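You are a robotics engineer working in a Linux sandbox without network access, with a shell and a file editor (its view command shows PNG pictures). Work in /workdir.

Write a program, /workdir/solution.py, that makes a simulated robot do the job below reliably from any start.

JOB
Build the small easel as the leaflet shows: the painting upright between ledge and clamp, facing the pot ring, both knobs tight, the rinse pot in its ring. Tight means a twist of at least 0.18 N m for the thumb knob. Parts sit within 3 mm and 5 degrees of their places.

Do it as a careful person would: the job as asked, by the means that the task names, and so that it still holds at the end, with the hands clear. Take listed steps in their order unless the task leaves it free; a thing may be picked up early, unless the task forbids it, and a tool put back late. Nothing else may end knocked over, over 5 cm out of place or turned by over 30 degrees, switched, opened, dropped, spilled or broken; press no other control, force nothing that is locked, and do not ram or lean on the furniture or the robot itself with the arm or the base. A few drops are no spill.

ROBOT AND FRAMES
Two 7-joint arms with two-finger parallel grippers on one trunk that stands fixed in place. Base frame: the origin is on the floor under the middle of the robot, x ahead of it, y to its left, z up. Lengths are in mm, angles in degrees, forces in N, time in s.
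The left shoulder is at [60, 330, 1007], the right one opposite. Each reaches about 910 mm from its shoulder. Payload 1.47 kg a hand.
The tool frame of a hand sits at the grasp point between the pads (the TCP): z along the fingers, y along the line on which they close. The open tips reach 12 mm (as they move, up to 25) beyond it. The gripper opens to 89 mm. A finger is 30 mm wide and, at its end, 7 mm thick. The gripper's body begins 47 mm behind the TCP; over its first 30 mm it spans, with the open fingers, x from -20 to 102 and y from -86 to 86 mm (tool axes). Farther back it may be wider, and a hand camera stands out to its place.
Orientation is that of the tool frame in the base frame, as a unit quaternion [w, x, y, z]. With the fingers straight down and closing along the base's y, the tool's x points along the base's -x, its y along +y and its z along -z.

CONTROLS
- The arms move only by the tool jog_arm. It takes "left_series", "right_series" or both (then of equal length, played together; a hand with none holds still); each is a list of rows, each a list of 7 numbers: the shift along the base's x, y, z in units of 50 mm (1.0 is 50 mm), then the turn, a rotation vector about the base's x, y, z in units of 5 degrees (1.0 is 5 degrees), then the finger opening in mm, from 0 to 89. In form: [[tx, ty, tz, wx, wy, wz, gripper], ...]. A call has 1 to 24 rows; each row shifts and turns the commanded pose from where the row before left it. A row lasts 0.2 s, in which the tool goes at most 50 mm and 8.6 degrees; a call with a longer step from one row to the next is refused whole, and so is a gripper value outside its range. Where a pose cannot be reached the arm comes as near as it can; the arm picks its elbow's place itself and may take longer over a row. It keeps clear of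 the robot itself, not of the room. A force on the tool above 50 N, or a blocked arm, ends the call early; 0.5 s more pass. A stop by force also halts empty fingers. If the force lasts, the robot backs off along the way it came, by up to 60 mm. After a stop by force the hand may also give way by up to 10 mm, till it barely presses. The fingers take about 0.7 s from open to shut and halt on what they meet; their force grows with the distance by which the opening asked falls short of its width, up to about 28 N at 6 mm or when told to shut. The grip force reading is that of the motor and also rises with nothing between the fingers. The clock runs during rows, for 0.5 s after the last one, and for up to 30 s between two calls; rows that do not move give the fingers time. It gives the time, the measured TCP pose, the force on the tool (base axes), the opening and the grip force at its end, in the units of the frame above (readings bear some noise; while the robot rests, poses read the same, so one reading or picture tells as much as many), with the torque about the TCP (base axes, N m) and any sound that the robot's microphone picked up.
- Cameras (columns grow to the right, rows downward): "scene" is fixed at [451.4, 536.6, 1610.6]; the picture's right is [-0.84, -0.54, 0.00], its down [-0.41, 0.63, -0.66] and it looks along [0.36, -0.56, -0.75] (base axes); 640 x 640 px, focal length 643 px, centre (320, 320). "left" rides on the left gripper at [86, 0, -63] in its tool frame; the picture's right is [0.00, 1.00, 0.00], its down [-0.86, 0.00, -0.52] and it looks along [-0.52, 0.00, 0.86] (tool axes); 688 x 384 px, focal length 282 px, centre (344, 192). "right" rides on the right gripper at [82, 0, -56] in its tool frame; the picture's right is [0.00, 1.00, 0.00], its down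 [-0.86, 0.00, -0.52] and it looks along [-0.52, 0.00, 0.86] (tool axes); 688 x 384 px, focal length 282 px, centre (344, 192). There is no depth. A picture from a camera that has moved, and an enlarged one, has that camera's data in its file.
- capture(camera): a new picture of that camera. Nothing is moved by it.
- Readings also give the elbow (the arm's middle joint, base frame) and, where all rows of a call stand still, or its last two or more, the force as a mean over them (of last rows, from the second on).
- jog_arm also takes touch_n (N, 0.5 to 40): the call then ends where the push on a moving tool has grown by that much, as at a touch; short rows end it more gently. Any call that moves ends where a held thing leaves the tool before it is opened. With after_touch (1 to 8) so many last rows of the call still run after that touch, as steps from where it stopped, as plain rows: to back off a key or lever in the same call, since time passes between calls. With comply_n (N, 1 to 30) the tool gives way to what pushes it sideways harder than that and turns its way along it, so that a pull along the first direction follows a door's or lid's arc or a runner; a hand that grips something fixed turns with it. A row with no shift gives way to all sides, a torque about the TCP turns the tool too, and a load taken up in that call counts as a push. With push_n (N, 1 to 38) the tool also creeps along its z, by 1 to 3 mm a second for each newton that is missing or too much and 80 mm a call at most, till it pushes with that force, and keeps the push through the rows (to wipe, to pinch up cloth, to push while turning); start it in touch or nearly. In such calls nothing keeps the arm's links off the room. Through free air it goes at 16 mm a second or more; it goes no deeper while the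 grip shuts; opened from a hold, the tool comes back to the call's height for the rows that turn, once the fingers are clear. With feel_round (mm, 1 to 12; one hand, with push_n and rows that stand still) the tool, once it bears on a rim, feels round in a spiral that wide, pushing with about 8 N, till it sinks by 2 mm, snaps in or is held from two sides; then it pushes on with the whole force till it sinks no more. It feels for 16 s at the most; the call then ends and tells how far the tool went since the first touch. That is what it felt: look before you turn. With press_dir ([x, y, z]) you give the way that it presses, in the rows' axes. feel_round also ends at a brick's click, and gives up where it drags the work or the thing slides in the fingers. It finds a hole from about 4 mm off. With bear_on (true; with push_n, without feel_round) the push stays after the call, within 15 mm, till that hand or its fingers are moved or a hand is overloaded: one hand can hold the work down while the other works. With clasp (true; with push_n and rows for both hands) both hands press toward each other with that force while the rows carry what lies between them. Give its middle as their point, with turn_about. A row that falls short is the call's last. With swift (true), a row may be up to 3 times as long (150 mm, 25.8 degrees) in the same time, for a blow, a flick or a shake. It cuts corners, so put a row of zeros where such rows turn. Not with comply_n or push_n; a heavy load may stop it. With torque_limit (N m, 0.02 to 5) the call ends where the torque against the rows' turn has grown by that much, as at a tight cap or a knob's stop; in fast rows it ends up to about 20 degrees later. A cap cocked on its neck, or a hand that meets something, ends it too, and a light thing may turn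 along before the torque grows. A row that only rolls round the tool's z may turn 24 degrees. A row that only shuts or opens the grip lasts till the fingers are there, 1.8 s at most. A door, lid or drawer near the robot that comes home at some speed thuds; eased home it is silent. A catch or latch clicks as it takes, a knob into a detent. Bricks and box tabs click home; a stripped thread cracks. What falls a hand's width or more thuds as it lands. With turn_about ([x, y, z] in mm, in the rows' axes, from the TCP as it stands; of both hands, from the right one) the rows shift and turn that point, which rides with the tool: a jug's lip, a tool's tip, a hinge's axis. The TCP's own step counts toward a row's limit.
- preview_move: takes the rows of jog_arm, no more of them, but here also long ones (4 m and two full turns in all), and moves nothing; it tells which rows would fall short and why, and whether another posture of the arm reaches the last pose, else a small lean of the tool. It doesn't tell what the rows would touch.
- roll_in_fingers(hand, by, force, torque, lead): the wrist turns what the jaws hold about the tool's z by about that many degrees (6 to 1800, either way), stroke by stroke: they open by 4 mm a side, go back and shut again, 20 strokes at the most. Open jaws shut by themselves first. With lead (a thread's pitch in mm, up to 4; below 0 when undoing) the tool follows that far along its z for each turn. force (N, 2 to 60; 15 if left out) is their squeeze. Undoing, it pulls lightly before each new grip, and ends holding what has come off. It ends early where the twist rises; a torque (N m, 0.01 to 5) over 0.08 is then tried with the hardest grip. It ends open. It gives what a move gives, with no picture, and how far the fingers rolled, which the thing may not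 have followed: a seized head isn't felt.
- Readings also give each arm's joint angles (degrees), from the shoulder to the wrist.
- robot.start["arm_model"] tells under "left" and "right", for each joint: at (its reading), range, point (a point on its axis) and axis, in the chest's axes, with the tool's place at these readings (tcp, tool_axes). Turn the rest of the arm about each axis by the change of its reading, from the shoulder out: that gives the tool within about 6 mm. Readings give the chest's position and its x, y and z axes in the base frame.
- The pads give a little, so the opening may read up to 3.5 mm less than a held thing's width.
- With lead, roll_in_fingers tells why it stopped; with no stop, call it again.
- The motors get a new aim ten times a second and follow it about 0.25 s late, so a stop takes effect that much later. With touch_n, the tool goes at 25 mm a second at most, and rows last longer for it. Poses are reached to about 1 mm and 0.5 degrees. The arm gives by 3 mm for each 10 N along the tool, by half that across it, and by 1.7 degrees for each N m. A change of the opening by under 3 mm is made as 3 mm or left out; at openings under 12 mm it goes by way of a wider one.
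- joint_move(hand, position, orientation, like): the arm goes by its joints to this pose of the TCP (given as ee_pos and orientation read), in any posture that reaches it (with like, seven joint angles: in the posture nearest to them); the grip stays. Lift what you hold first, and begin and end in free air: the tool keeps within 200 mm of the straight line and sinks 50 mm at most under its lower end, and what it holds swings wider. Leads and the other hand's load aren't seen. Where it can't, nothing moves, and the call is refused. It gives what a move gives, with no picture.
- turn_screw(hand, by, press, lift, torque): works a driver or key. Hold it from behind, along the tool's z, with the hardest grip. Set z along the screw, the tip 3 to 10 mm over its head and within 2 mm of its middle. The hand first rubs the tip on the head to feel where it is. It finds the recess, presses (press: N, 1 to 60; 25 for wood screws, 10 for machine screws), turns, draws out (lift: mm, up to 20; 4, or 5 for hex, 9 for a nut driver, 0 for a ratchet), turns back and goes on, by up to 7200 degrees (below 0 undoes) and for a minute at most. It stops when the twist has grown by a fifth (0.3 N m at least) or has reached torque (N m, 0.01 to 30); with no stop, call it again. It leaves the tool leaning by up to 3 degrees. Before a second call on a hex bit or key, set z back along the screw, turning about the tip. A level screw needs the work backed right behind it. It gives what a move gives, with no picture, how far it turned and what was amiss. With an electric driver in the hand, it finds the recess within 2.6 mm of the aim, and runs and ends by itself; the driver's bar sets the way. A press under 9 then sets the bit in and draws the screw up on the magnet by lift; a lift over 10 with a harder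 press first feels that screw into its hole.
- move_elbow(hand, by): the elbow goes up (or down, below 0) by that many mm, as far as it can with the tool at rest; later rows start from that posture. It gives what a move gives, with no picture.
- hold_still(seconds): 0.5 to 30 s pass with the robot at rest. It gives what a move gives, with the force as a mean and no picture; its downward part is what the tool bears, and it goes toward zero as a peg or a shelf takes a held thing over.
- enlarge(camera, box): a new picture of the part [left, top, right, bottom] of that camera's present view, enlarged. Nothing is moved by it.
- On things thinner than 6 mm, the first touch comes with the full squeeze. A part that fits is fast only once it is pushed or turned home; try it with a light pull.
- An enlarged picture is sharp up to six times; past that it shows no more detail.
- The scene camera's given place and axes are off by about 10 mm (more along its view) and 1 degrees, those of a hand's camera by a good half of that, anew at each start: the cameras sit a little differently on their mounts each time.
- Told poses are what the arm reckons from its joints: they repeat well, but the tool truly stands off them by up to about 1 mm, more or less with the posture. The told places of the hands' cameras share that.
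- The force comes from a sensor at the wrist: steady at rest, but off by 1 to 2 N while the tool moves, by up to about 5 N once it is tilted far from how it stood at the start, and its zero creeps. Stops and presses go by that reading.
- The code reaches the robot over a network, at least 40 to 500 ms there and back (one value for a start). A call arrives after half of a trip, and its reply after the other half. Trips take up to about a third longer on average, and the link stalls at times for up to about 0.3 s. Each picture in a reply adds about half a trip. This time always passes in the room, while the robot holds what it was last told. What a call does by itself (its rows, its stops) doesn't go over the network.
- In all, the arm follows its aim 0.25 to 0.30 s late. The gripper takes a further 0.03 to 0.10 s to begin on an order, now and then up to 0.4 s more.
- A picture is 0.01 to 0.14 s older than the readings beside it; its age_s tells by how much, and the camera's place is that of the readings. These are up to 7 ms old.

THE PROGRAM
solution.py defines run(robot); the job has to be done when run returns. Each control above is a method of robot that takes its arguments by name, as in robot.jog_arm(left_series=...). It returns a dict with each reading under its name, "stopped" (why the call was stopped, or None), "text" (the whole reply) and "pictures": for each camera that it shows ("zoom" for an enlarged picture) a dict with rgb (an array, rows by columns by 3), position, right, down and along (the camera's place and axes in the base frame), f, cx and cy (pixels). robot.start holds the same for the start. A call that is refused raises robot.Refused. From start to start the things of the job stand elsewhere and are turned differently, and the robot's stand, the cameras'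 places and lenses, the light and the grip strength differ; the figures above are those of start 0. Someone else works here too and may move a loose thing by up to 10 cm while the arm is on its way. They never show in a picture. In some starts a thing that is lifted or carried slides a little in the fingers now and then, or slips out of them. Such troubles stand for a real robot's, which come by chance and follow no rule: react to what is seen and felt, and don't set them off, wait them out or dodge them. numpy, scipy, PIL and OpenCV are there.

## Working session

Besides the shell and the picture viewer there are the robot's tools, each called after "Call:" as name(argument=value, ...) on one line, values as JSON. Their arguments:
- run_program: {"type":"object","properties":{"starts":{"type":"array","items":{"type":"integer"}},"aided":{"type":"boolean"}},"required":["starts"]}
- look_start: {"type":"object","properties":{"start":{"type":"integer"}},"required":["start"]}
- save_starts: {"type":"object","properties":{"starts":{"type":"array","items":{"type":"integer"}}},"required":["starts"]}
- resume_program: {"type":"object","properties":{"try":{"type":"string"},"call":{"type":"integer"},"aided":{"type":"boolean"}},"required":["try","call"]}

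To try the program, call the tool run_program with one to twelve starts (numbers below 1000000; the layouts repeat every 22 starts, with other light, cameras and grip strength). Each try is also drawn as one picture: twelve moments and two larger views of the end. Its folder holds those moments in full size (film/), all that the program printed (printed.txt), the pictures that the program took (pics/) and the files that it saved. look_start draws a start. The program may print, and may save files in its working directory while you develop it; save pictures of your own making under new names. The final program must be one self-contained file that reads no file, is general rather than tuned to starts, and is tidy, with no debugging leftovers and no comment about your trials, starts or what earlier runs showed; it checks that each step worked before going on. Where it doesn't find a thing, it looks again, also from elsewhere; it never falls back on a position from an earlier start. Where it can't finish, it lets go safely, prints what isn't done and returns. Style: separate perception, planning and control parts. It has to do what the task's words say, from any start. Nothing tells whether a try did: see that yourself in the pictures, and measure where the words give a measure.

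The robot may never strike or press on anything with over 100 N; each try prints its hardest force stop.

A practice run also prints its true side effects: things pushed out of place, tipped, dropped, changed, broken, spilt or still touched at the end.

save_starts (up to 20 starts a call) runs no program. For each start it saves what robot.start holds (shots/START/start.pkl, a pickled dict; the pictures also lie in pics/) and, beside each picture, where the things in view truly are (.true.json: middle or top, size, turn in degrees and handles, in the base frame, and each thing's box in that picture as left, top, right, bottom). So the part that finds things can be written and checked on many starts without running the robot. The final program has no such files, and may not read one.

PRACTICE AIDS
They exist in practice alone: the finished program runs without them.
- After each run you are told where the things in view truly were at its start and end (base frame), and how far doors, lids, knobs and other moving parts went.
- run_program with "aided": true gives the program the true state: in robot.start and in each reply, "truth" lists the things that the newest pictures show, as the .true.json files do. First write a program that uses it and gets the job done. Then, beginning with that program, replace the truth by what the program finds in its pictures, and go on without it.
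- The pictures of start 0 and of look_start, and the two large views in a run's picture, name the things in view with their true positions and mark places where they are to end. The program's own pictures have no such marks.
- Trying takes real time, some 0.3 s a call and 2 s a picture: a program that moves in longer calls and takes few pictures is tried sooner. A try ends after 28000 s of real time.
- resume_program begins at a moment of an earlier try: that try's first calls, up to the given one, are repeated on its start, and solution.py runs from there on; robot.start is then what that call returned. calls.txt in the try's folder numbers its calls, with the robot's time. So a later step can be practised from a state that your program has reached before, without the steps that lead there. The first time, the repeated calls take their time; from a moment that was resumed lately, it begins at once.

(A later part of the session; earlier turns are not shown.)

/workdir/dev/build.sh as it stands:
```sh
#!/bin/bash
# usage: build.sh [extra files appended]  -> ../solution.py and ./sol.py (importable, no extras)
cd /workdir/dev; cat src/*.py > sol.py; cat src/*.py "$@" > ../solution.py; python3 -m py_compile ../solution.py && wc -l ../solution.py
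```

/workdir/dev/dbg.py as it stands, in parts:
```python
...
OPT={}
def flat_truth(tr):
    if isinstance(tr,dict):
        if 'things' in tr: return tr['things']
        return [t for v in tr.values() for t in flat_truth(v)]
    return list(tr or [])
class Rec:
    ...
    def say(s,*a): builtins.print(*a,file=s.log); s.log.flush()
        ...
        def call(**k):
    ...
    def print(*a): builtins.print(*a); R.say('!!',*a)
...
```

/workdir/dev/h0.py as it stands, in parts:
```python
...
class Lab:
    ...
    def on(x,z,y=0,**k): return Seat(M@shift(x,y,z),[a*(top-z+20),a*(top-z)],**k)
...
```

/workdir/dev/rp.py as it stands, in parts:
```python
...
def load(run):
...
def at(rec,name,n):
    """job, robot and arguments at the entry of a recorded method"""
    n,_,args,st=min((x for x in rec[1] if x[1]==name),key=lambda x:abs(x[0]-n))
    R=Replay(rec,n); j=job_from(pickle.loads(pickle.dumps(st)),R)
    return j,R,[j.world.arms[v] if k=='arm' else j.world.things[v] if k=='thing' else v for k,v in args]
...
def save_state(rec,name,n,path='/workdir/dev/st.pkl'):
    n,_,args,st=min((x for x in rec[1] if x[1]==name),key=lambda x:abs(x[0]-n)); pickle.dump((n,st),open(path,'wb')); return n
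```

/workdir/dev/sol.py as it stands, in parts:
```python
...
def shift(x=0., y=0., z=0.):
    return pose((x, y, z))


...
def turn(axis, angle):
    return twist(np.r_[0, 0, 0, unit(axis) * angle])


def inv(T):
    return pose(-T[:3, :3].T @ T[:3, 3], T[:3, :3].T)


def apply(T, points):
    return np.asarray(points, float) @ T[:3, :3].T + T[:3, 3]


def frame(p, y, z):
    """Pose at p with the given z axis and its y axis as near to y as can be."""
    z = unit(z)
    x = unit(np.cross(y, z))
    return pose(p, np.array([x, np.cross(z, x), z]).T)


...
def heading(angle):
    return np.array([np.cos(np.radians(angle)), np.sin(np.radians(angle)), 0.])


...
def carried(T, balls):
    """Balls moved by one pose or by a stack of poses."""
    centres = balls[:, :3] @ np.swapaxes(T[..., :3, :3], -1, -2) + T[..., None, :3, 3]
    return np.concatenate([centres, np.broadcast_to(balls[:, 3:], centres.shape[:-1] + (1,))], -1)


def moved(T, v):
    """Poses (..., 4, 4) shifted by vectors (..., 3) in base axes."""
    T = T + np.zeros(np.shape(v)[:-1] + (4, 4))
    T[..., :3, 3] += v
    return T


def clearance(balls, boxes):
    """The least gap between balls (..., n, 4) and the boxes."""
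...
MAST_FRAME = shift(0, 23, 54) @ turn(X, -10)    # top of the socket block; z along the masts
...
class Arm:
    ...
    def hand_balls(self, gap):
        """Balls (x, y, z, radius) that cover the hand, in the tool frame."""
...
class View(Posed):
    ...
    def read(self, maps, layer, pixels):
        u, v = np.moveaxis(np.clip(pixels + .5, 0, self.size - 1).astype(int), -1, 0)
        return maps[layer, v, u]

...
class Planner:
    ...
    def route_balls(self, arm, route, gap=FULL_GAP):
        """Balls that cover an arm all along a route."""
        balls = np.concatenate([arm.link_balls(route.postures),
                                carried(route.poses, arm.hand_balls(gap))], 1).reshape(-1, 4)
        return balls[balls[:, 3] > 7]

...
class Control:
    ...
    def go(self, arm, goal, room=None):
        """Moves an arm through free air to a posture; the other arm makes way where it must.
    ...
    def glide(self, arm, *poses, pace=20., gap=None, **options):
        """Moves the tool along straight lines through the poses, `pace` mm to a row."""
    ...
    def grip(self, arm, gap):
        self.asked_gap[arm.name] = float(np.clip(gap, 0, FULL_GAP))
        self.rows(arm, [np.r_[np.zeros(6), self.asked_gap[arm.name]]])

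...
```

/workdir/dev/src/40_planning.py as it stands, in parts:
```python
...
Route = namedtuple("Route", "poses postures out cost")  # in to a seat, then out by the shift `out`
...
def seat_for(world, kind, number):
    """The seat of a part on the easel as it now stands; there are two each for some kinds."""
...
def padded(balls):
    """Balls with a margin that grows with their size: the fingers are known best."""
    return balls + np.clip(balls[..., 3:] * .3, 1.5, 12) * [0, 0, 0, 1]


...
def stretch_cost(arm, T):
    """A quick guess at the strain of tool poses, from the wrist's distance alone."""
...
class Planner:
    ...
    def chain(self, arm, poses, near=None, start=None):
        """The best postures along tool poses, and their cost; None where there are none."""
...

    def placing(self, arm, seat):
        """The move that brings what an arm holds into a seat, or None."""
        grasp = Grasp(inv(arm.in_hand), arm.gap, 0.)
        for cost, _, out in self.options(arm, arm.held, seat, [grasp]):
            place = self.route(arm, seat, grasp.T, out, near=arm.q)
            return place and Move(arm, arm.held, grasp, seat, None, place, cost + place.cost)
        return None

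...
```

View /workdir/runs/018_start5/film.png

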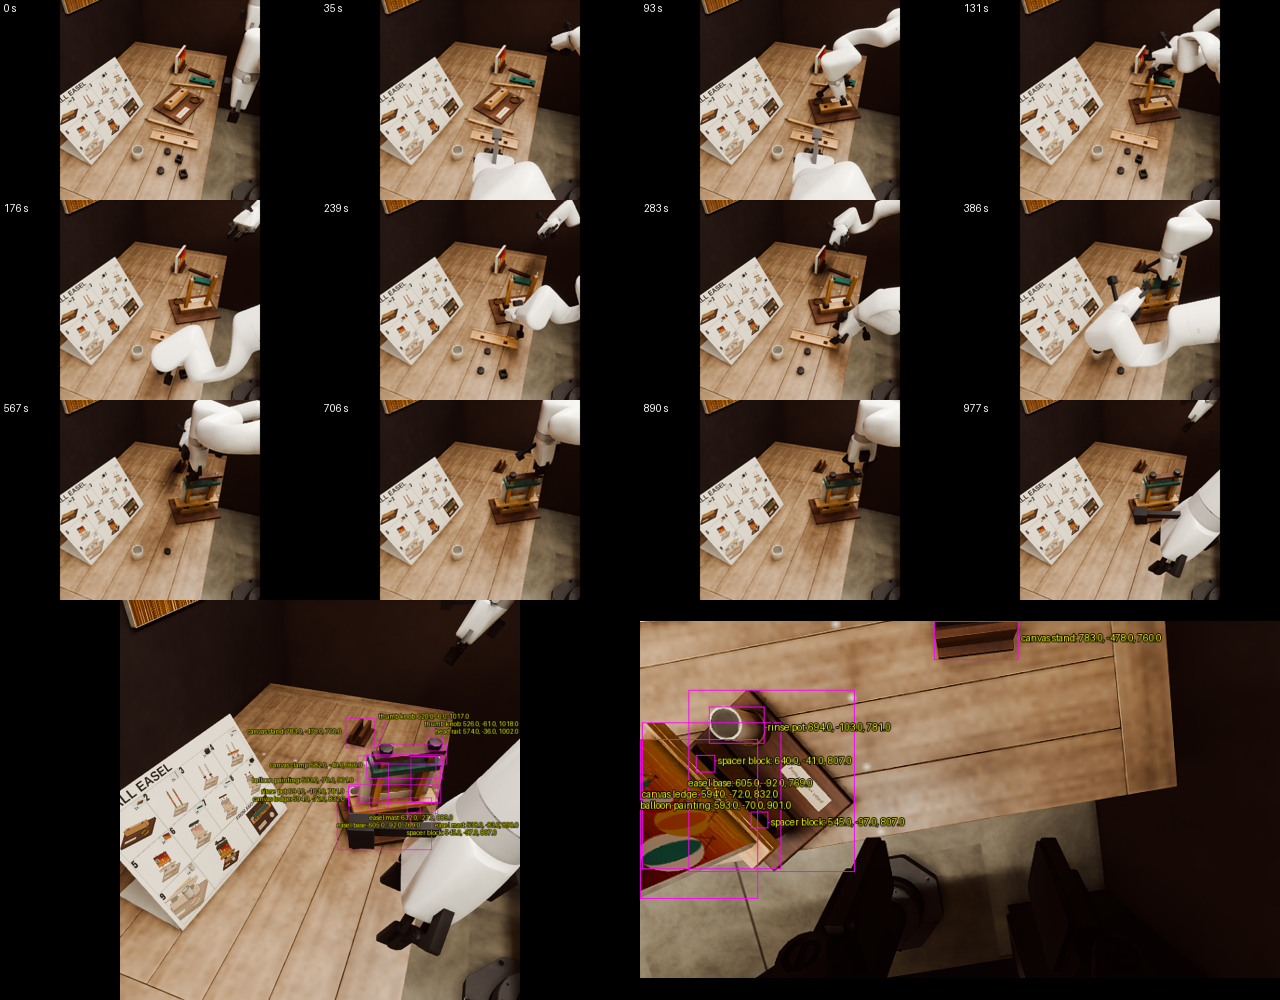

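```bash
cd /workdir/dev; export OMP_NUM_THREADS=1 OPENBLAS_NUM_THREADS=1; cat > t12.py <<'E'
from rp import *
import sys
for run in sys.argv[1:]:
    rec=load(run); print(run); last=None
    for n in sorted(rec[0]):
        d=rec[0][n][2]
        if not d['pictures'] or not d.get('truth'): continue
        tr={t['name']:t for t in flat_truth(d['truth'])}
        c=tr.get('canvas clamp'); p=tr.get('balloon painting'); b=tr.get('easel base'); l=tr.get('canvas ledge')
        if p and p['centre'][2]>880 and p['centre'][2]<905 and b and l and c:
            B=shift(*b['centre'][:2],740)@turn(Z,b['yaw'])@MAST_FRAME
            loc=lambda t: apply(inv(B),t['centre']).round(1)
            row=(c['tilt'],p['tilt'],l['tilt'],tuple(c['centre']),tuple(p['centre']))
            if row!=last or n%10==0: print(n,'t',d.get('time'),'clamp',c['tilt'],loc(c),'painting',90-p['tilt'],loc(p),'ledge',l['tilt'],loc(l))
            last=row
E
python3 t12.py 018_start12 018_start5 014_start7 014_start13 014_start0 012_start6; python3 -c "
from rp import *
rec=load('018_start12'); d=[x[2] for x in rec[0].values() if x[2]['pictures'] and x[2].get('truth')][-1]; print(d['truth'])" | cut -c1-2500
```

```text
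018_start12
193 t None clamp 0 [ -89.5 -255.3  -89.7] painting 12 [ -2.5 -16.2 105.8] ledge 10 [-0.2 -6.3 37.5]
200 t None clamp 0 [ -89.5 -255.3  -89.7] painting 12 [ -2.5 -16.2 105.8] ledge 10 [-0.2 -6.3 37.5]
207 t None clamp 11 [ -0.4  -2.4 257.5] painting 12 [ -2.5 -16.2 105.8] ledge 10 [-0.2 -6.3 37.5]
216 t None clamp 19 [ -0.4  -4.5 173.9] painting 11 [ -2.5 -16.2 105.8] ledge 10 [-0.2 -6.3 37.5]
231 t None clamp 12 [ -0.9  -3.2 174.1] painting 12 [ -2.1 -15.3 106. ] ledge 10 [-0.2 -6.3 37.5]
250 t None clamp 12 [ -0.9  -3.2 174.1] painting 12 [ -2.1 -15.3 106. ] ledge 10 [-0.2 -6.3 37.5]
260 t None clamp 12 [ -0.9  -3.2 174.1] painting 12 [ -2.1 -15.3 106. ] ledge 10 [-0.2 -6.3 37.5]
294 t None clamp 18 [  1.4  -5.3 173.7] painting 10 [ -3.3 -18.  105.5] ledge 10 [-0.2 -6.3 37.5]
310 t None clamp 18 [  1.4  -5.3 173.7] painting 10 [ -3.3 -18.  105.5] ledge 10 [-0.2 -6.3 37.5]
344 t None clamp 18 [  0.5  -4.9 173.8] painting 10 [ -2.9 -17.1 105.6] ledge 10 [-0.2 -6.3 37.5]
350 t None clamp 18 [  0.5  -4.9 173.8] painting 10 [ -2.9 -17.1 105.6] ledge 10 [-0.2 -6.3 37.5]
370 t None clamp 18 [  0.5  -4.9 173.8] painting 10 [ -2.9 -17.1 105.6] ledge 10 [-0.2 -6.3 37.5]
376 t None clamp 18 [  0.5  -4.9 173.8] painting 10 [ -3.8 -16.7 105.7] ledge 10 [-0.2 -6.3 37.5]
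390 t None clamp 18 [  0.5  -4.9 173.8] painting 10 [ -3.8 -16.7 105.7] ledge 10 [-0.2 -6.3 37.5]
418 t None clamp 19 [  0.5  -4.9 173.8] painting 11 [  0.2 -17.4 105.6] ledge 10 [ 0.7 -6.8 37.4]
420 t None clamp 19 [  0.5  -4.9 173.8] painting 11 [  0.2 -17.4 105.6] ledge 10 [ 0.7 -6.8 37.4]
018_start5
195 t None clamp 0 [-136.1 -241.2  -87.2] painting 11 [  2.1 -14.  106.2] ledge 10 [ 1.8 -6.4 37.5]
210 t None clamp 11 [  5.3  -3.  259.4] painting 11 [  2.1 -14.  106.2] ledge 10 [ 1.8 -6.4 37.5]
211 t None clamp 11 [  4.4  -2.5 259.5] painting 11 [  2.1 -14.  106.2] ledge 10 [ 1.8 -6.4 37.5]
219 t None clamp 19 [  3.8  -4.7 173.8] painting 10 [  2.5 -15.3 105.9] ledge 10 [ 1.8 -6.4 37.5]
220 t None clamp 19 [  3.8  -4.7 173.8] painting 10 [  2.5 -15.3 105.9] ledge 10 [ 1.8 -6.4 37.5]
234 t None clamp 19 [  1.6  -4.5 173.9] painting 9 [  2.  -16.2 105.8] ledge 10 [ 1.8 -6.4 37.5]
248 t None clamp 19 [  0.7  -4.  173.9] painting 10 [  2.5 -15.3 105.9] ledge 10 [ 1.8 -6.4 37.5]
250 t None clamp 19 [  0.7  -4.  173.9] painting 10 [  2.5 -15.3 105.9] ledge 10 [ 1.8 -6.4 37.5]
280 t None clamp 19 [  0.7  -4.  173.9] painting 10 [  2.5 -15.3 105.9] ledge 10 [ 1.8 -6.4 37.5]
290 t None clamp 19 [  0.7  -4.  173.9] painting 10 [  2.5 -15.3 105.9] ledge 10 [ 1.8 -6.4 37.5]
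302 t None clamp 19 [  2.9  -4.2 173.9] painting 10 [  1.1 -15.7 105.9] ledge 10 [ 0.5 -6.8 37.4]
310 t None clamp 19 [  2.9  -4.2 173.9] painting 10 [  1.1 -15.7 105.9] ledge 10 [ 0.5 -6.8 37.4]
320 t None clamp 19 [  2.9  -4.2 173.9] painting 10 [  1.1 -15.7 105.9] ledge 10 [ 0.5 -6.8 37.4]
348 t None clamp 18 [  1.6  -4.5 173.9] painting 9 [  0.6 -16.6 105.7] ledge 9 [ 0.5 -6.8 37.4]
350 t None clamp 18 [  1.6  -4.5 173.9] painting 9 [  0.6 -16.6 105.7] ledge 9 [ 0.5 -6.8 37.4]
389 t None clamp 19 [  1.6  -4.5 173.9] painting 9 [  0.6 -16.6 105.7] ledge 9 [ 0.5 -6.8 37.4]
390 t None clamp 19 [  1.6  -4.5 173.9] painting 9 [  0.6 -16.6 105.7] ledge 9 [ 0.5 -6.8 37.4]
014_start7
189 t None clamp 0 [-104.3 -251.2  -89. ] painting 11 [  4.5 -14.6 106.1] ledge 10 [ 2.2 -5.9 37.5]
190 t None clamp 0 [-104.3 -251.2  -89. ] painting 11 [  4.5 -14.6 106.1] ledge 10 [ 2.2 -5.9 37.5]
198 t None clamp 0 [-104.3 -251.2  -89. ] painting 11 [  3.3 -15.1 106. ] ledge 10 [ 2.2 -5.9 37.5]
200 t None clamp 0 [-104.3 -251.2  -89. ] painting 11 [  3.3 -15.1 106. ] ledge 10 [ 2.2 -5.9 37.5]
216 t None clamp 11 [  5.6  -3.1 259.4] painting 11 [  3.3 -15.1 106. ] ledge 10 [ 2.2 -5.9 37.5]
217 t None clamp 11 [  5.6  -3.3 260.4] painting 11 [  3.3 -15.1 106. ] ledge 10 [ 2.2 -5.9 37.5]
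218 t None clamp 11 [  5.6  -3.1 259.4] painting 11 [  3.3 -15.1 106. ] ledge 10 [ 2.2 -5.9 37.5]
225 t None clamp 11 [  3.3  -3.4 174.1] painting 11 [  3.6 -14.2 106.1] ledge 10 [ 2.2 -5.9 37.5]
250 t None clamp 11 [  3.6  -2.5 174.2] painting 11 [  3.6 -14.2 106.1] ledge 10 [ 2.2 -5.9 37.5]
276 t None clamp 18 [  0.4  -5.5 173.7] painting 10 [  2.6 -17.  105.7] ledge 10 [ 0.6 -7.5 37.3]
302 t None clamp 19 [  0.7  -4.6 173.8] painting 9 [  1.6 -16.7 105.7] ledge 9 [-0.3 -7.1 37.3]
320 t None clamp 19 [  0.7  -4.6 173.8] painting 9 [  1.6 -16.7 105.7] ledge 9 [-0.3 -7.1 37.3]
330 t None clamp 19 [  0.7  -4.6 173.8] painting 9 [  1.6 -16.7 105.7] ledge 9 [-0.3 -7.1 37.3]
340 t None clamp 19 [  0.7  -4.6 173.8] painting 9 [  1.6 -16.7 105.7] ledge 9 [-0.3 -7.1 37.3]
390 t None clamp 19 [  0.7  -4.6 173.8] painting 9 [  1.6 -16.7 105.7] ledge 9 [-0.3 -7.1 37.3]
440 t None clamp 19 [  0.7  -4.6 173.8] painting 9 [  1.6 -16.7 105.7] ledge 9 [-0.3 -7.1 37.3]
014_start13
189 t None clamp 0 [ -43.6 -254.   -89.5] painting 11 [  1.4 -14.5 106.1] ledge 10 [ 0.  -6.2 37.5]
190 t None clamp 0 [ -43.6 -254.   -89.5] painting 11 [  1.4 -14.5 106.1] ledge 10 [ 0.  -6.2 37.5]
204 t None clamp 11 [  2.2  -0.6 258.8] painting 11 [  1.4 -14.5 106.1] ledge 10 [ 0.  -6.2 37.5]
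213 t None clamp 12 [  0.1  -3.3 174.1] painting 11 [  2.7 -13.7 105.2] ledge 10 [ 1.3 -5.6 37.6]
220 t None clamp 12 [  0.1  -3.3 174.1] painting 11 [  2.7 -13.7 105.2] ledge 10 [ 1.3 -5.6 37.6]
230 t None clamp 12 [  0.1  -3.3 174.1] painting 11 [  2.7 -13.7 105.2] ledge 10 [ 1.3 -5.6 37.6]
236 t None clamp 12 [  0.4  -2.4 174.2] painting 11 [  2.7 -13.9 106.2] ledge 10 [ 1.3 -5.6 37.6]
262 t None clamp 19 [ -1.2  -3.9 174. ] painting 10 [  2.  -15.7 105.9] ledge 10 [ 0.3 -5.3 37.7]
304 t None clamp 19 [ -1.5  -4.8 173.8] painting 9 [  1.6 -16.7 105.7] ledge 9 [ 0.  -6.2 37.5]
310 t None clamp 19 [ -1.5  -4.8 173.8] painting 9 [  1.6 -16.7 105.7] ledge 9 [ 0.  -6.2 37.5]
320 t None clamp 19 [ -1.5  -4.8 173.8] painting 9 [  1.6 -16.7 105.7] ledge 9 [ 0.  -6.2 37.5]
330 t None clamp 19 [ -1.5  -4.8 173.8] painting 9 [  1.6 -16.7 105.7] ledge 9 [ 0.  -6.2 37.5]
340 t None clamp 19 [ -1.5  -4.8 173.8] painting 9 [  1.6 -16.7 105.7] ledge 9 [ 0.  -6.2 37.5]
380 t None clamp 19 [ -1.5  -4.8 173.8] painting 9 [  1.6 -16.7 105.7] ledge 9 [ 0.  -6.2 37.5]
390 t None clamp 19 [ -1.5  -4.8 173.8] painting 9 [  1.6 -16.7 105.7] ledge 9 [ 0.  -6.2 37.5]
420 t None clamp 19 [ -1.5  -4.8 173.8] painting 9 [  1.6 -16.7 105.7] ledge 9 [ 0.  -6.2 37.5]
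014_start0
194 t None clamp 0 [ -71.1 -258.4  -90.2] painting 11 [ -0.7 -14.8 106. ] ledge 10 [ 0.7 -6.8 37.4]
209 t None clamp 11 [  0.5  -3.2 259.4] painting 11 [ -0.7 -14.8 106. ] ledge 10 [ 0.7 -6.8 37.4]
210 t None clamp 11 [  0.5  -3.2 259.4] painting 11 [ -0.7 -14.8 106. ] ledge 10 [ 0.7 -6.8 37.4]
218 t None clamp 19 [  0.5  -4.9 173.8] painting 10 [  0.2 -15.2 106. ] ledge 10 [ 0.7 -6.8 37.4]
220 t None clamp 19 [  0.5  -4.9 173.8] painting 10 [  0.2 -15.2 106. ] ledge 10 [ 0.7 -6.8 37.4]
228 t None clamp 11 [ -0.   -3.6 174. ] painting 11 [ -0.3 -13.9 106.2] ledge 10 [ 0.7 -6.8 37.4]
230 t None clamp 11 [ -0.   -3.6 174. ] painting 11 [ -0.3 -13.9 106.2] ledge 10 [ 0.7 -6.8 37.4]
251 t None clamp 11 [ -0.   -3.6 174. ] painting 11 [ -0.7 -14.8 106. ] ledge 10 [ 0.7 -6.8 37.4]
280 t None clamp 11 [ -0.   -3.6 174. ] painting 11 [ -0.7 -14.8 106. ] ledge 10 [ 0.7 -6.8 37.4]
290 t None clamp 11 [ -0.   -3.6 174. ] painting 11 [ -0.7 -14.8 106. ] ledge 10 [ 0.7 -6.8 37.4]
336 t None clamp 19 [ -0.4  -4.5 173.9] painting 10 [ -1.2 -15.7 105.9] ledge 10 [-0.2 -6.3 37.5]
340 t None clamp 19 [ -0.4  -4.5 173.9] painting 10 [ -1.2 -15.7 105.9] ledge 10 [-0.2 -6.3 37.5]
380 t None clamp 19 [ -0.4  -4.5 173.9] painting 10 [ -1.2 -15.7 105.9] ledge 10 [-0.2 -6.3 37.5]
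400 t None clamp 19 [ -0.4  -4.5 173.9] painting 10 [ -1.2 -15.7 105.9] ledge 10 [-0.2 -6.3 37.5]
410 t None clamp 19 [ -0.4  -4.5 173.9] painting 10 [ -1.2 -15.7 105.9] ledge 10 [-0.2 -6.3 37.5]
440 t None clamp 19 [ -0.4  -4.5 173.9] painting 10 [ -1.2 -15.7 105.9] ledge 10 [-0.2 -6.3 37.5]
490 t None clamp 19 [ -0.4  -4.5 173.9] painting 10 [ -1.2 -15.7 105.9] ledge 10 [-0.2 -6.3 37.5]
[{'name': 'easel base', 'centre': [607.0, -89.0, 769.0], 'size': [240.0, 185.0, 58.0], 'yaw': 25.0, 'tilt': 0, 'foot_top_z': [740.0, 798.0]}, {'name': 'easel mast', 'centre': [639.0, -28.0, 889.0], 'size': [16.0, 16.0, 261.0], 'yaw': -65.0, 'tilt': 11, 'foot_top_z': [760.0, 1019.0]}, {'name': 'spacer block', 'centre': [646.0, -43.0, 807.0], 'size': [28.0, 28.0, 26.0], 'yaw': -65.0, 'tilt': 10, 'foot_top_z': [792.0, 822.0]}, {'name': 'easel mast', 'centre': [539.0, -74.0, 890.0], 'size': [16.0, 16.0, 261.0], 'yaw': 24.0, 'tilt': 11, 'foot_top_z': [760.0, 1019.0]}, {'name': 'spacer block', 'centre': [546.0, -89.0, 807.0], 'size': [28.0, 28.0, 26.0], 'yaw': -155.0, 'tilt': 10, 'foot_top_z': [792.0, 822.0]}, {'name': 'canvas ledge', 'centre': [598.0, -68.0, 832.0], 'size': [220.0, 52.0, 21.0], 'yaw': 25.0, 'tilt': 10, 'foot_top_z': [817.0, 846.0]}, {'name': 'balloon painting', 'centre': [597.0, -67.0, 901.0], 'size': [180.0, 130.0, 17.0], 'yaw': 25.0, 'tilt': 79, 'foot_top_z': [836.0, 967.0]}, {'name': 'canvas clamp', 'centre': [587.0, -45.0, 966.0], 'size': [160.0, 51.0, 20.0], 'yaw': 25.0, 'tilt': 19, 'foot_top_z': [948.0, 984.0]}, {'name': 'head rail', 'centre': [580.0, -31.0, 1002.0], 'size': [160.0, 26.0, 14.0], 'yaw': 25.0, 'tilt': 11, 'foot_top_z': [992.0, 1011.0]}, {'name': 'rinse pot', 'centre': [694.0, -110.0, 781.0], 'size': [47.0, 47.0, 50.0], 'yaw': -38.0, 'tilt': 0, 'foot_top_z':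 [756.0, 806.0]}, {'name': 'thumb knob', 'centre': [530.0, -51.0, 1018.0], 'size': [30.0, 30.0, 18.0], 'yaw': 169.0, 'tilt': 11, 'foot_top_z': [1005.0, 1030.0]}, {'name': 'thumb knob', 'centre': [629.0, -6.0, 1017.0], 'size': [30.0, 30.0, 18.0], 'yaw': -72.0, 'tilt': 11, 'foot_top_z': [1005.0, 1029.0]}]Traceback (most recent call last):
  File "/workdir/dev/t12.py", line 4, in <module>
    rec=load(run); print(run); last=None
  File "/workdir/dev/rp.py", line 6, in load
    d=glob.glob(f'/workdir/runs/{run}')[0]; f=open(d+'/rec.pkl','rb'); calls={}; states=[]
                                              ~~~~^^^^^^^^^^^^^^^^^^^
FileNotFoundError: [Errno 2] No such file or directory: '/workdir/runs/012_start6/rec.pkl'
```

```bash
cd /workdir/runs; awk '/== mount clamp 0 call 197/{f=1} f{print} /== mount rail 0 call 250/{exit}' 018_start5/log.txt | grep -E "jog_a|lower" | cut -c1-200; echo; awk '/== mount clamp 0 call 195/{f=1} f{print} /== mount rail 0 call 233/{exit}' 018_start12/log.txt | grep -E "jog_a|lower" | cut -c1-200
```

```text
  201 jog_a r (1, [0.0, 0.0, 0.0, 0.0, 0.0, 0.0, 73.0])   t=365 p [602.1, -360.0, 820.8] F [-0.4, -0.8, -0.7] g 72.9  
  204 jog_a r (4, [-0.8, -0.4, -55.1, 0.1, 0.0, 0.1, 73.0]) touch_n=8   t=370 p [601.2, -360.4, 765.8] F [0.1, -0.5, -0.3] g 72.9  
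  206 jog_a r (1, [0.0, 0.0, 0.0, 0.0, 0.0, 0.0, 0.0])   t=372 p [601.1, -360.3, 765.7] F [0.2, -1.0, 0.3] g 50.7  
  207 jog_a r (6, [0.2, -0.1, 55.0, -0.0, 0.0, -0.0, 0.0])   t=374 p [600.8, -360.2, 820.7] F [-0.1, -0.5, -1.5] g 50.7  
  213 jog_a r (1, [-0.6, -0.1, -0.7, 0.4, -0.0, -0.1, 0.0])   t=380 p [574.3, -32.3, 1065.4] F [-0.4, -0.4, -1.4] g 50.7  
  214 jog_a r (3, [1.4, -2.7, -16.4, -0.0, -0.2, -0.5, 0.0])   t=381 p [575.3, -35.5, 1048.7] F [-0.1, -0.1, -1.2] g 50.7  
  215 jog_a r (4, [7.0, -12.4, -75.4, -0.3, 0.3, 0.0, 0.0]) touch_n=6.0   t=385 p [581.8, -47.4, 974.6] F [-0.3, -0.1, 1.6] g 50.7  
# lower height -6.6 lateral [-0.2  0.3] cpu 0.0
  216 jog_a r (3, [-1.4, 2.4, -0.5, 0.0, 0.0, 0.0, 0.0])   t=386 p [581.4, -45.8, 974.4] F [-1.2, -1.2, 5.0] g 50.7  
  217 jog_a r (1, [0.0, 0.0, 0.0, 0.0, 0.0, 0.0, 65.0])   t=387 p [581.0, -44.9, 972.5] F [-0.1, -0.5, -0.7] g 64.4  
  218 jog_a r (6, [-5.4, 11.1, 63.8, 0.0, 0.0, 0.0, 65.0])   t=389 p [575.1, -34.3, 1036.0] F [-0.4, -0.2, -0.9] g 64.4  
  223 jog_a l (1, [0.0, 0.0, 0.0, 0.0, 0.0, 0.0, 65.0])   t=395 p [640.2, 138.4, 1039.2] F [0.0, -1.7, -0.2] g 66.3  
  226 jog_a l (4, [16.4, -13.7, -56.2, -0.1, 0.1, 0.2, 65.0]) touch_n=8   t=404 p [580.6, -46.7, 977.5] F [0.0, 0.2, -0.8] g 66.3  
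  227 jog_a l (1, [0.0, 0.0, 0.0, 0.0, 0.0, 0.0, 0.0])   t=405 p [580.7, -47.0, 977.0] F [-0.2, 0.4, -0.7] g 51.1  
  228 jog_a l (2, [-0.3, 0.5, 2.9, 0.0, 0.0, 0.0, 0.0])   t=407 p [580.3, -47.1, 979.6] F [-0.2, 0.2, -1.4] g 51.1  
  229 jog_a l (4, [0.1, -0.6, 1.2, 6.9, 4.7, -0.1, 0.0]) touch_n=10   t=408 p [580.8, -46.6, 981.0] F [-0.5, -0.1, -1.2] g 51.1  
  230 jog_a l (1, [0.6, -3.0, -11.0, 0.4, 0.1, -0.1, 0.0]) touch_n=6.0   t=410 p [580.7, -49.9, 969.3] F [0.2, 0.5, 2.1] g 50.7  
# lower height -8.6 lateral [-0.7  0.2] cpu 0.0
  231 jog_a l (3, [-1.4, 2.4, -0.5, 0.0, 0.0, 0.0, 0.0])   t=412 p [579.4, -48.5, 967.3] F [-0.7, 0.3, 3.7] g 50.7  
  232 jog_a l (1, [0.0, 0.0, 0.0, 0.0, 0.0, 0.0, 65.0])   t=414 p [579.2, -48.2, 970.1] F [-0.2, 0.0, -0.4] g 65.1  
  233 jog_a l (6, [-11.8, 6.1, 58.5, 0.0, 0.0, 0.0, 65.0])   t=416 p [567.2, -42.2, 1028.3] F [0.1, 0.1, -0.4] g 65.1  
  238 jog_a l (1, [0.0, 0.0, 0.0, 0.0, 0.0, 0.0, 65.0])   t=420 p [567.4, -42.0, 1028.3] F [0.1, 0.1, -0.3] g 65.1  
  240 jog_a l (3, [16.6, -12.4, -55.9, 0.1, -0.1, -0.2, 65.0]) touch_n=8   t=424 p [580.1, -45.7, 977.4] F [0.3, 0.2, -0.7] g 65.1  
  241 jog_a l (1, [0.0, 0.0, 0.0, 0.0, 0.0, 0.0, 0.0])   t=426 p [579.9, -45.6, 977.4] F [0.0, 0.4, -0.6] g 51.1  
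  242 jog_a l (2, [-0.3, 0.5, 2.9, 0.0, 0.0, 0.0, 0.0])   t=427 p [580.0, -45.6, 979.3] F [0.1, 0.1, -2.0] g 51.1  
  243 jog_a l (4, [0.2, -0.8, 1.5, 6.4, 4.4, 0.5, 0.0]) touch_n=10   t=429 p [580.2, -46.2, 981.7] F [0.1, 0.0, -0.9] g 51.1  
  244 jog_a l (1, [1.0, -2.0, -11.7, 0.0, 0.0, -0.4, 0.0]) touch_n=6.0   t=430 p [581.1, -47.9, 973.7] F [-2.1, 2.7, 9.0] g 51.1  
# lower height -4.3 lateral [ 0.1 -0.5] cpu 0.0
  245 jog_a l (3, [-1.4, 2.4, -0.5, 0.0, 0.0, 0.0, 0.0])   t=431 p [579.4, -46.8, 970.6] F [0.5, -1.0, 4.7] g 51.1  
  246 jog_a l (1, [0.0, 0.0, 0.0, 0.0, 0.0, 0.0, 65.0])   t=432 p [579.0, -45.5, 969.4] F [-0.1, 0.1, -0.1] g 64.4  
  247 jog_a l (6, [-12.1, 5.9, 58.5, 0.0, 0.0, 0.0, 65.0])   t=434 p [567.4, -40.2, 1027.9] F [0.1, 0.0, -0.4] g 64.4  

  198 jog_a r (1, [0.0, 0.0, 0.0, 0.0, 0.0, 0.0, 73.0])   t=359 p [609.0, -348.4, 821.7] F [-0.3, -0.6, -0.1] g 72.8  
  201 jog_a r (4, [-0.9, 0.4, -55.5, -0.2, -0.0, -0.1, 73.0]) touch_n=8   t=364 p [608.1, -347.8, 765.9] F [-0.5, -0.4, -0.2] g 72.8  
  203 jog_a r (1, [0.0, 0.0, 0.0, 0.0, 0.0, 0.0, 0.0])   t=366 p [607.9, -348.1, 766.3] F [-0.3, -0.6, 0.0] g 51.2  
  204 jog_a r (6, [0.2, 0.1, 54.9, 0.3, -0.2, -0.2, 0.0])   t=368 p [607.3, -348.1, 820.6] F [-0.7, -0.3, -1.4] g 51.2  
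  210 jog_a r (1, [-0.5, -0.9, 0.5, 1.2, -2.3, 0.6, 0.0])   t=375 p [557.6, -36.1, 1066.0] F [-0.4, -0.6, -0.8] g 50.8  
  211 jog_a r (3, [1.3, -3.1, -14.5, -0.1, -0.2, 0.1, 0.0])   t=376 p [559.4, -39.9, 1052.6] F [-0.3, -0.4, -0.9] g 50.8  
  212 jog_a r (4, [5.7, -12.5, -76.7, -0.3, 0.3, 0.0, 0.0]) touch_n=6.0   t=380 p [564.0, -50.8, 983.1] F [-0.6, -0.5, 0.2] g 50.8 STOP stopped in row 4 (right hand): the force on the tool changed by 
# lower height -0.7 lateral [-0.5  0.4] cpu 0.0
  213 jog_a r (3, [-1.1, 2.5, -0.5, 0.0, 0.0, 0.0, 0.0])   t=382 p [563.4, -48.9, 982.8] F [0.5, -2.0, 1.0] g 50.8  
  214 jog_a r (1, [0.0, 0.0, 0.0, 0.0, 0.0, 0.0, 65.0])   t=383 p [562.6, -47.7, 982.3] F [-0.3, -0.2, -0.2] g 65.3  
  215 jog_a r (6, [-5.2, 11.1, 63.8, 0.0, 0.0, 0.0, 65.0])   t=385 p [557.4, -37.1, 1046.1] F [-0.6, -0.3, -0.6] g 65.3  
  220 jog_a l (1, [0.0, 0.0, 0.0, 0.0, 0.0, 0.0, 65.0])   t=392 p [615.3, 162.1, 1036.6] F [0.5, -0.4, 0.4] g 66.4  
  223 jog_a l (3, [15.0, -14.1, -56.1, 0.0, 0.1, -0.1, 65.0]) touch_n=8   t=402 p [583.4, -42.4, 978.0] F [0.1, -0.1, 0.3] g 66.4  
  224 jog_a l (1, [0.0, 0.0, 0.0, 0.0, 0.0, 0.0, 0.0])   t=404 p [583.3, -42.1, 978.4] F [-0.1, 0.3, 0.3] g 50.8  
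  225 jog_a l (1, [-0.2, 0.5, 2.9, 0.0, 0.0, 0.0, 0.0])   t=405 p [583.2, -41.2, 980.4] F [-0.1, -0.5, -1.1] g 50.8  
  226 jog_a l (4, [0.6, -1.6, 0.9, 7.1, 3.1, 0.0, 0.0]) touch_n=10   t=407 p [583.5, -42.9, 981.4] F [-0.1, -0.2, -0.5] g 50.8  
  227 jog_a l (1, [1.1, -1.8, -10.9, 0.2, 0.1, -0.0, 0.0]) touch_n=6.0   t=408 p [584.1, -44.0, 977.8] F [-0.3, -0.1, 0.5] g 50.8 STOP stopped in row 1 (left hand): the force on the tool changed by as
# lower height -0.6 lateral [-0.2 -0.6] cpu 0.0
  228 jog_a l (3, [-1.2, 2.5, -0.5, 0.0, 0.0, 0.0, 0.0])   t=410 p [583.0, -41.5, 977.4] F [0.2, -1.1, 0.6] g 50.8  
  229 jog_a l (1, [0.0, 0.0, 0.0, 0.0, 0.0, 0.0, 65.0])   t=411 p [582.8, -41.5, 976.4] F [-0.5, 0.3, 0.1] g 65.3  
  230 jog_a l (6, [-11.9, 6.9, 58.4, 0.0, 0.0, 0.0, 65.0])   t=413 p [570.6, -34.8, 1034.9] F [-0.2, 0.1, 0.1] g 65.3  
```

```bash
cd /workdir/dev; export OMP_NUM_THREADS=1 OPENBLAS_NUM_THREADS=1; cp -r src src_018
python3 - <<'E'
p='src/40_planning.py'; s=open(p).read()
s=s.replace('''    def placing(self, arm, seat):''','''    def nudging(self, spots, way):
        """An arm and its route for touching the spots in turn with its shut fingers; or None.

        The route has two poses for each spot: one before it and one on it.
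        """
        side, boxes, options = frame((0, 0, 0), Z, way), self.world.boxes(), []
        T = np.array([side @ turn(heading(azimuth), slant) @ turn(Z, roll) for slant in (25, 40, 55)
                      for azimuth in range(-90, 91, 30) for roll in range(0, 360, 30)])
        for arm in self.world.arms.values():
            balls = arm.hand_balls(0)
            tips = carried(T, balls[balls[:, 3] < 4])
            lead = tips[np.arange(len(T)), (tips[..., :3] @ way).argmax(1)]
            poses = moved(moved(T, -lead[:, :3] - lead[:, 3:] * way)[:, None],
                          np.array([spot - way * short for spot in spots for short in (35, 0)]))
            room = clearance(carried(poses, padded(balls[balls[:, 3] > 4])), boxes).min(1)
            cost = stretch_cost(arm, poses).max(1) + 6 / np.maximum(room, 1e-3)
            for k in np.argsort(cost)[:25]:
                found = cost[k] < 20 and self.chain(arm, poses[k], near=arm.q)
                if found:
                    options.append((arm, Route(poses[k], found[0], -35 * way, cost[k] + found[1])))
        return min(options, key=lambda option: option[1].cost, default=None)

    def placing(self, arm, seat):''')
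open(p,'w').write(s)
E
./build.sh dbg.py; cat > t13.py <<'E'
from rp import *
for run,n in(('018_start12',391),('018_start5',396)):
    rec=load(run); j,R,a=at(rec,'mount',n); W=j.world
    C,P=seat_for(W,'clamp',0).T,seat_for(W,'painting',0).T
    t=time.time(); arm,r=j.planner.nudging([apply(C,(0,-31.7,9)),apply(P,(0,-7,100))],C[:3,1])
    print(arm.name,r.cost,r.poses[0][:3,:3].round(2).tolist(),r.postures[0],time.time()-t)
    print(clearance(carried(r.poses,arm.hand_balls(0)),W.boxes()))
print(save_state(load('018_start12'),'mount',391))
E
python3 t13.py; sed -n 388,395p ../runs/018_start12/calls.txt | cut -c1-200; pip list 2>/dev/null | head -40
```

```text
2447 ../solution.py
right 1.048076065494271 [[-0.24, 0.91, -0.34], [0.53, 0.42, 0.74], [0.81, 0.0, -0.58]] [  -3.2   40.7    8.    69.4   44.4   93.6 -117.5] 0.33633923530578613
[33.6 -1.1 32.3 -2.7]
right 0.9397217153237714 [[-0.39, 0.86, -0.32], [0.67, 0.51, 0.55], [0.63, 0.0, -0.77]] [   1.8   39.5    7.6   64.1   31.2   92.8 -115. ] 0.22894692420959473
[33.  -1.7 33.8 -1.2]
391
388 963.6 s enlarge
389 966.3 s joint_move
390 966.5 s enlarge
391 966.9 s enlarge
392 969.9 s joint_move
393 971.3 s jog_arm
394 973.9 s joint_move
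395 978.7 s joint_move
```

```bash
cd /workdir/dev; cat > x3.py <<'E'
OPT['resume']='/workdir/dev/st.pkl'
def main(j):
    W,c,R=j.world,j.control,j.control.robot
    def tell(tag):
        r=c.call('capture',camera='scene'); tr={t['name']:t for t in flat_truth(r['truth'])}
        b=tr.get('easel base') or tell.b; tell.b=b; B=shift(*b['centre'][:2],740)@turn(Z,b['yaw'])@MAST_FRAME
        R.say('#',tag,b['centre'],b['yaw'],*['%s %s %s %s'%(k[-5:],tr[k]['tilt'],apply(inv(B),tr[k]['centre']).round(1),tr[k]['foot_top_z']) for k in('canvas clamp','balloon painting','head rail') if k in tr])
    def press(arm,before,on,way,over=2.5,touch=2.5):
        c.glide(arm,before,pace=15); c.glide(arm,moved(on,-7*way),pace=10)
        c.glide(arm,moved(on,over*way),pace=1,touch_n=touch); R.say('#  reached',(arm.T[:3,3]-on[:3,3])@way,arm.force)
        c.glide(arm,moved(on,-4*way),pace=1); c.glide(arm,before,pace=10)
    def do(spots,way,tag,**k):
        arm,r=j.planner.nudging(spots,way); c.grip(arm,0); c.go(arm,r.postures[0],j.planner.route_balls(arm,r,0))
        for i in range(len(spots)):
            press(arm,r.poses[2*i],r.poses[2*i+1],way,**k); tell(tag+str(i))
    C,P,L=(seat_for(W,k,0).T for k in('clamp','painting','rail')); y=C[:3,1]
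    tell('start')
    for cycle in range(4):
        do([apply(C,(0,-31.7,9)),apply(P,(0,-7,100))],y,'square')
        c.call('hold_still',seconds=30 if cycle==0 else 3); tell('waited')
        do([apply(L,(0,13,8))],-y,'rock',over=(2,4,6,6)[cycle],touch=3)
OPT['main']=main
E
./build.sh dbg.py x3.py
```

```text
2469 ../solution.py
```

Call:
resume_program(try="018_start12", call=391, aided=true)

```text
start 12: the program ran to its end; ended at 1139 s after 94 calls; force stops 0; side effects: none; picture: runs/019_start12/film.png
truly, at the start (base frame, mm): easel base middle [716.0, -80.0, 769.0], turned -92.0 degrees; easel mast middle [703.0, 79.0, 748.0], turned -89.0 degrees; spacer block middle [525.0, 189.0, 753.0], turned -103.0 degrees; easel mast middle [660.0, -271.0, 748.0], turned -92.0 degrees; spacer block middle [572.0, 276.0, 753.0], turned -72.0 degrees; canvas ledge middle [747.0, 145.0, 750.0], turned 3.0 degrees; balloon painting middle [832.0, -435.0, 813.0], turned -63.0 degrees; canvas clamp middle [629.0, -348.0, 750.0], turned 0.0 degrees; head rail middle [618.0, -465.0, 747.0], turned 26.0 degrees; rinse pot middle [773.0, 286.0, 765.0], turned -111.0 degrees; thumb knob middle [601.0, 144.0, 749.0], turned -100.0 degrees; thumb knob middle [642.0, 236.0, 749.0], turned -56.0 degrees
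truly, at the end (base frame, mm): easel base middle [606.0, -90.0, 769.0], turned 25.0 degrees; easel mast middle [638.0, -29.0, 889.0], turned -65.0 degrees; spacer block middle [645.0, -43.0, 807.0], turned -65.0 degrees; easel mast middle [539.0, -74.0, 889.0], turned 25.0 degrees; spacer block middle [545.0, -89.0, 807.0], turned -155.0 degrees; canvas ledge middle [596.0, -69.0, 832.0], turned 25.0 degrees; balloon painting middle [593.0, -66.0, 901.0], turned 25.0 degrees; canvas clamp middle [586.0, -44.0, 966.0], turned 25.0 degrees; head rail middle [579.0, -32.0, 1002.0], turned 25.0 degrees; rinse pot middle [693.0, -111.0, 781.0], turned -38.0 degrees; thumb knob middle [528.0, -52.0, 1017.0], turned 178.0 degrees; thumb knob middle [628.0, -6.0, 1017.0], turned -72.0 degrees; canvas stand middle [832.0, -435.0, 760.0], turned -63.0 degrees
```

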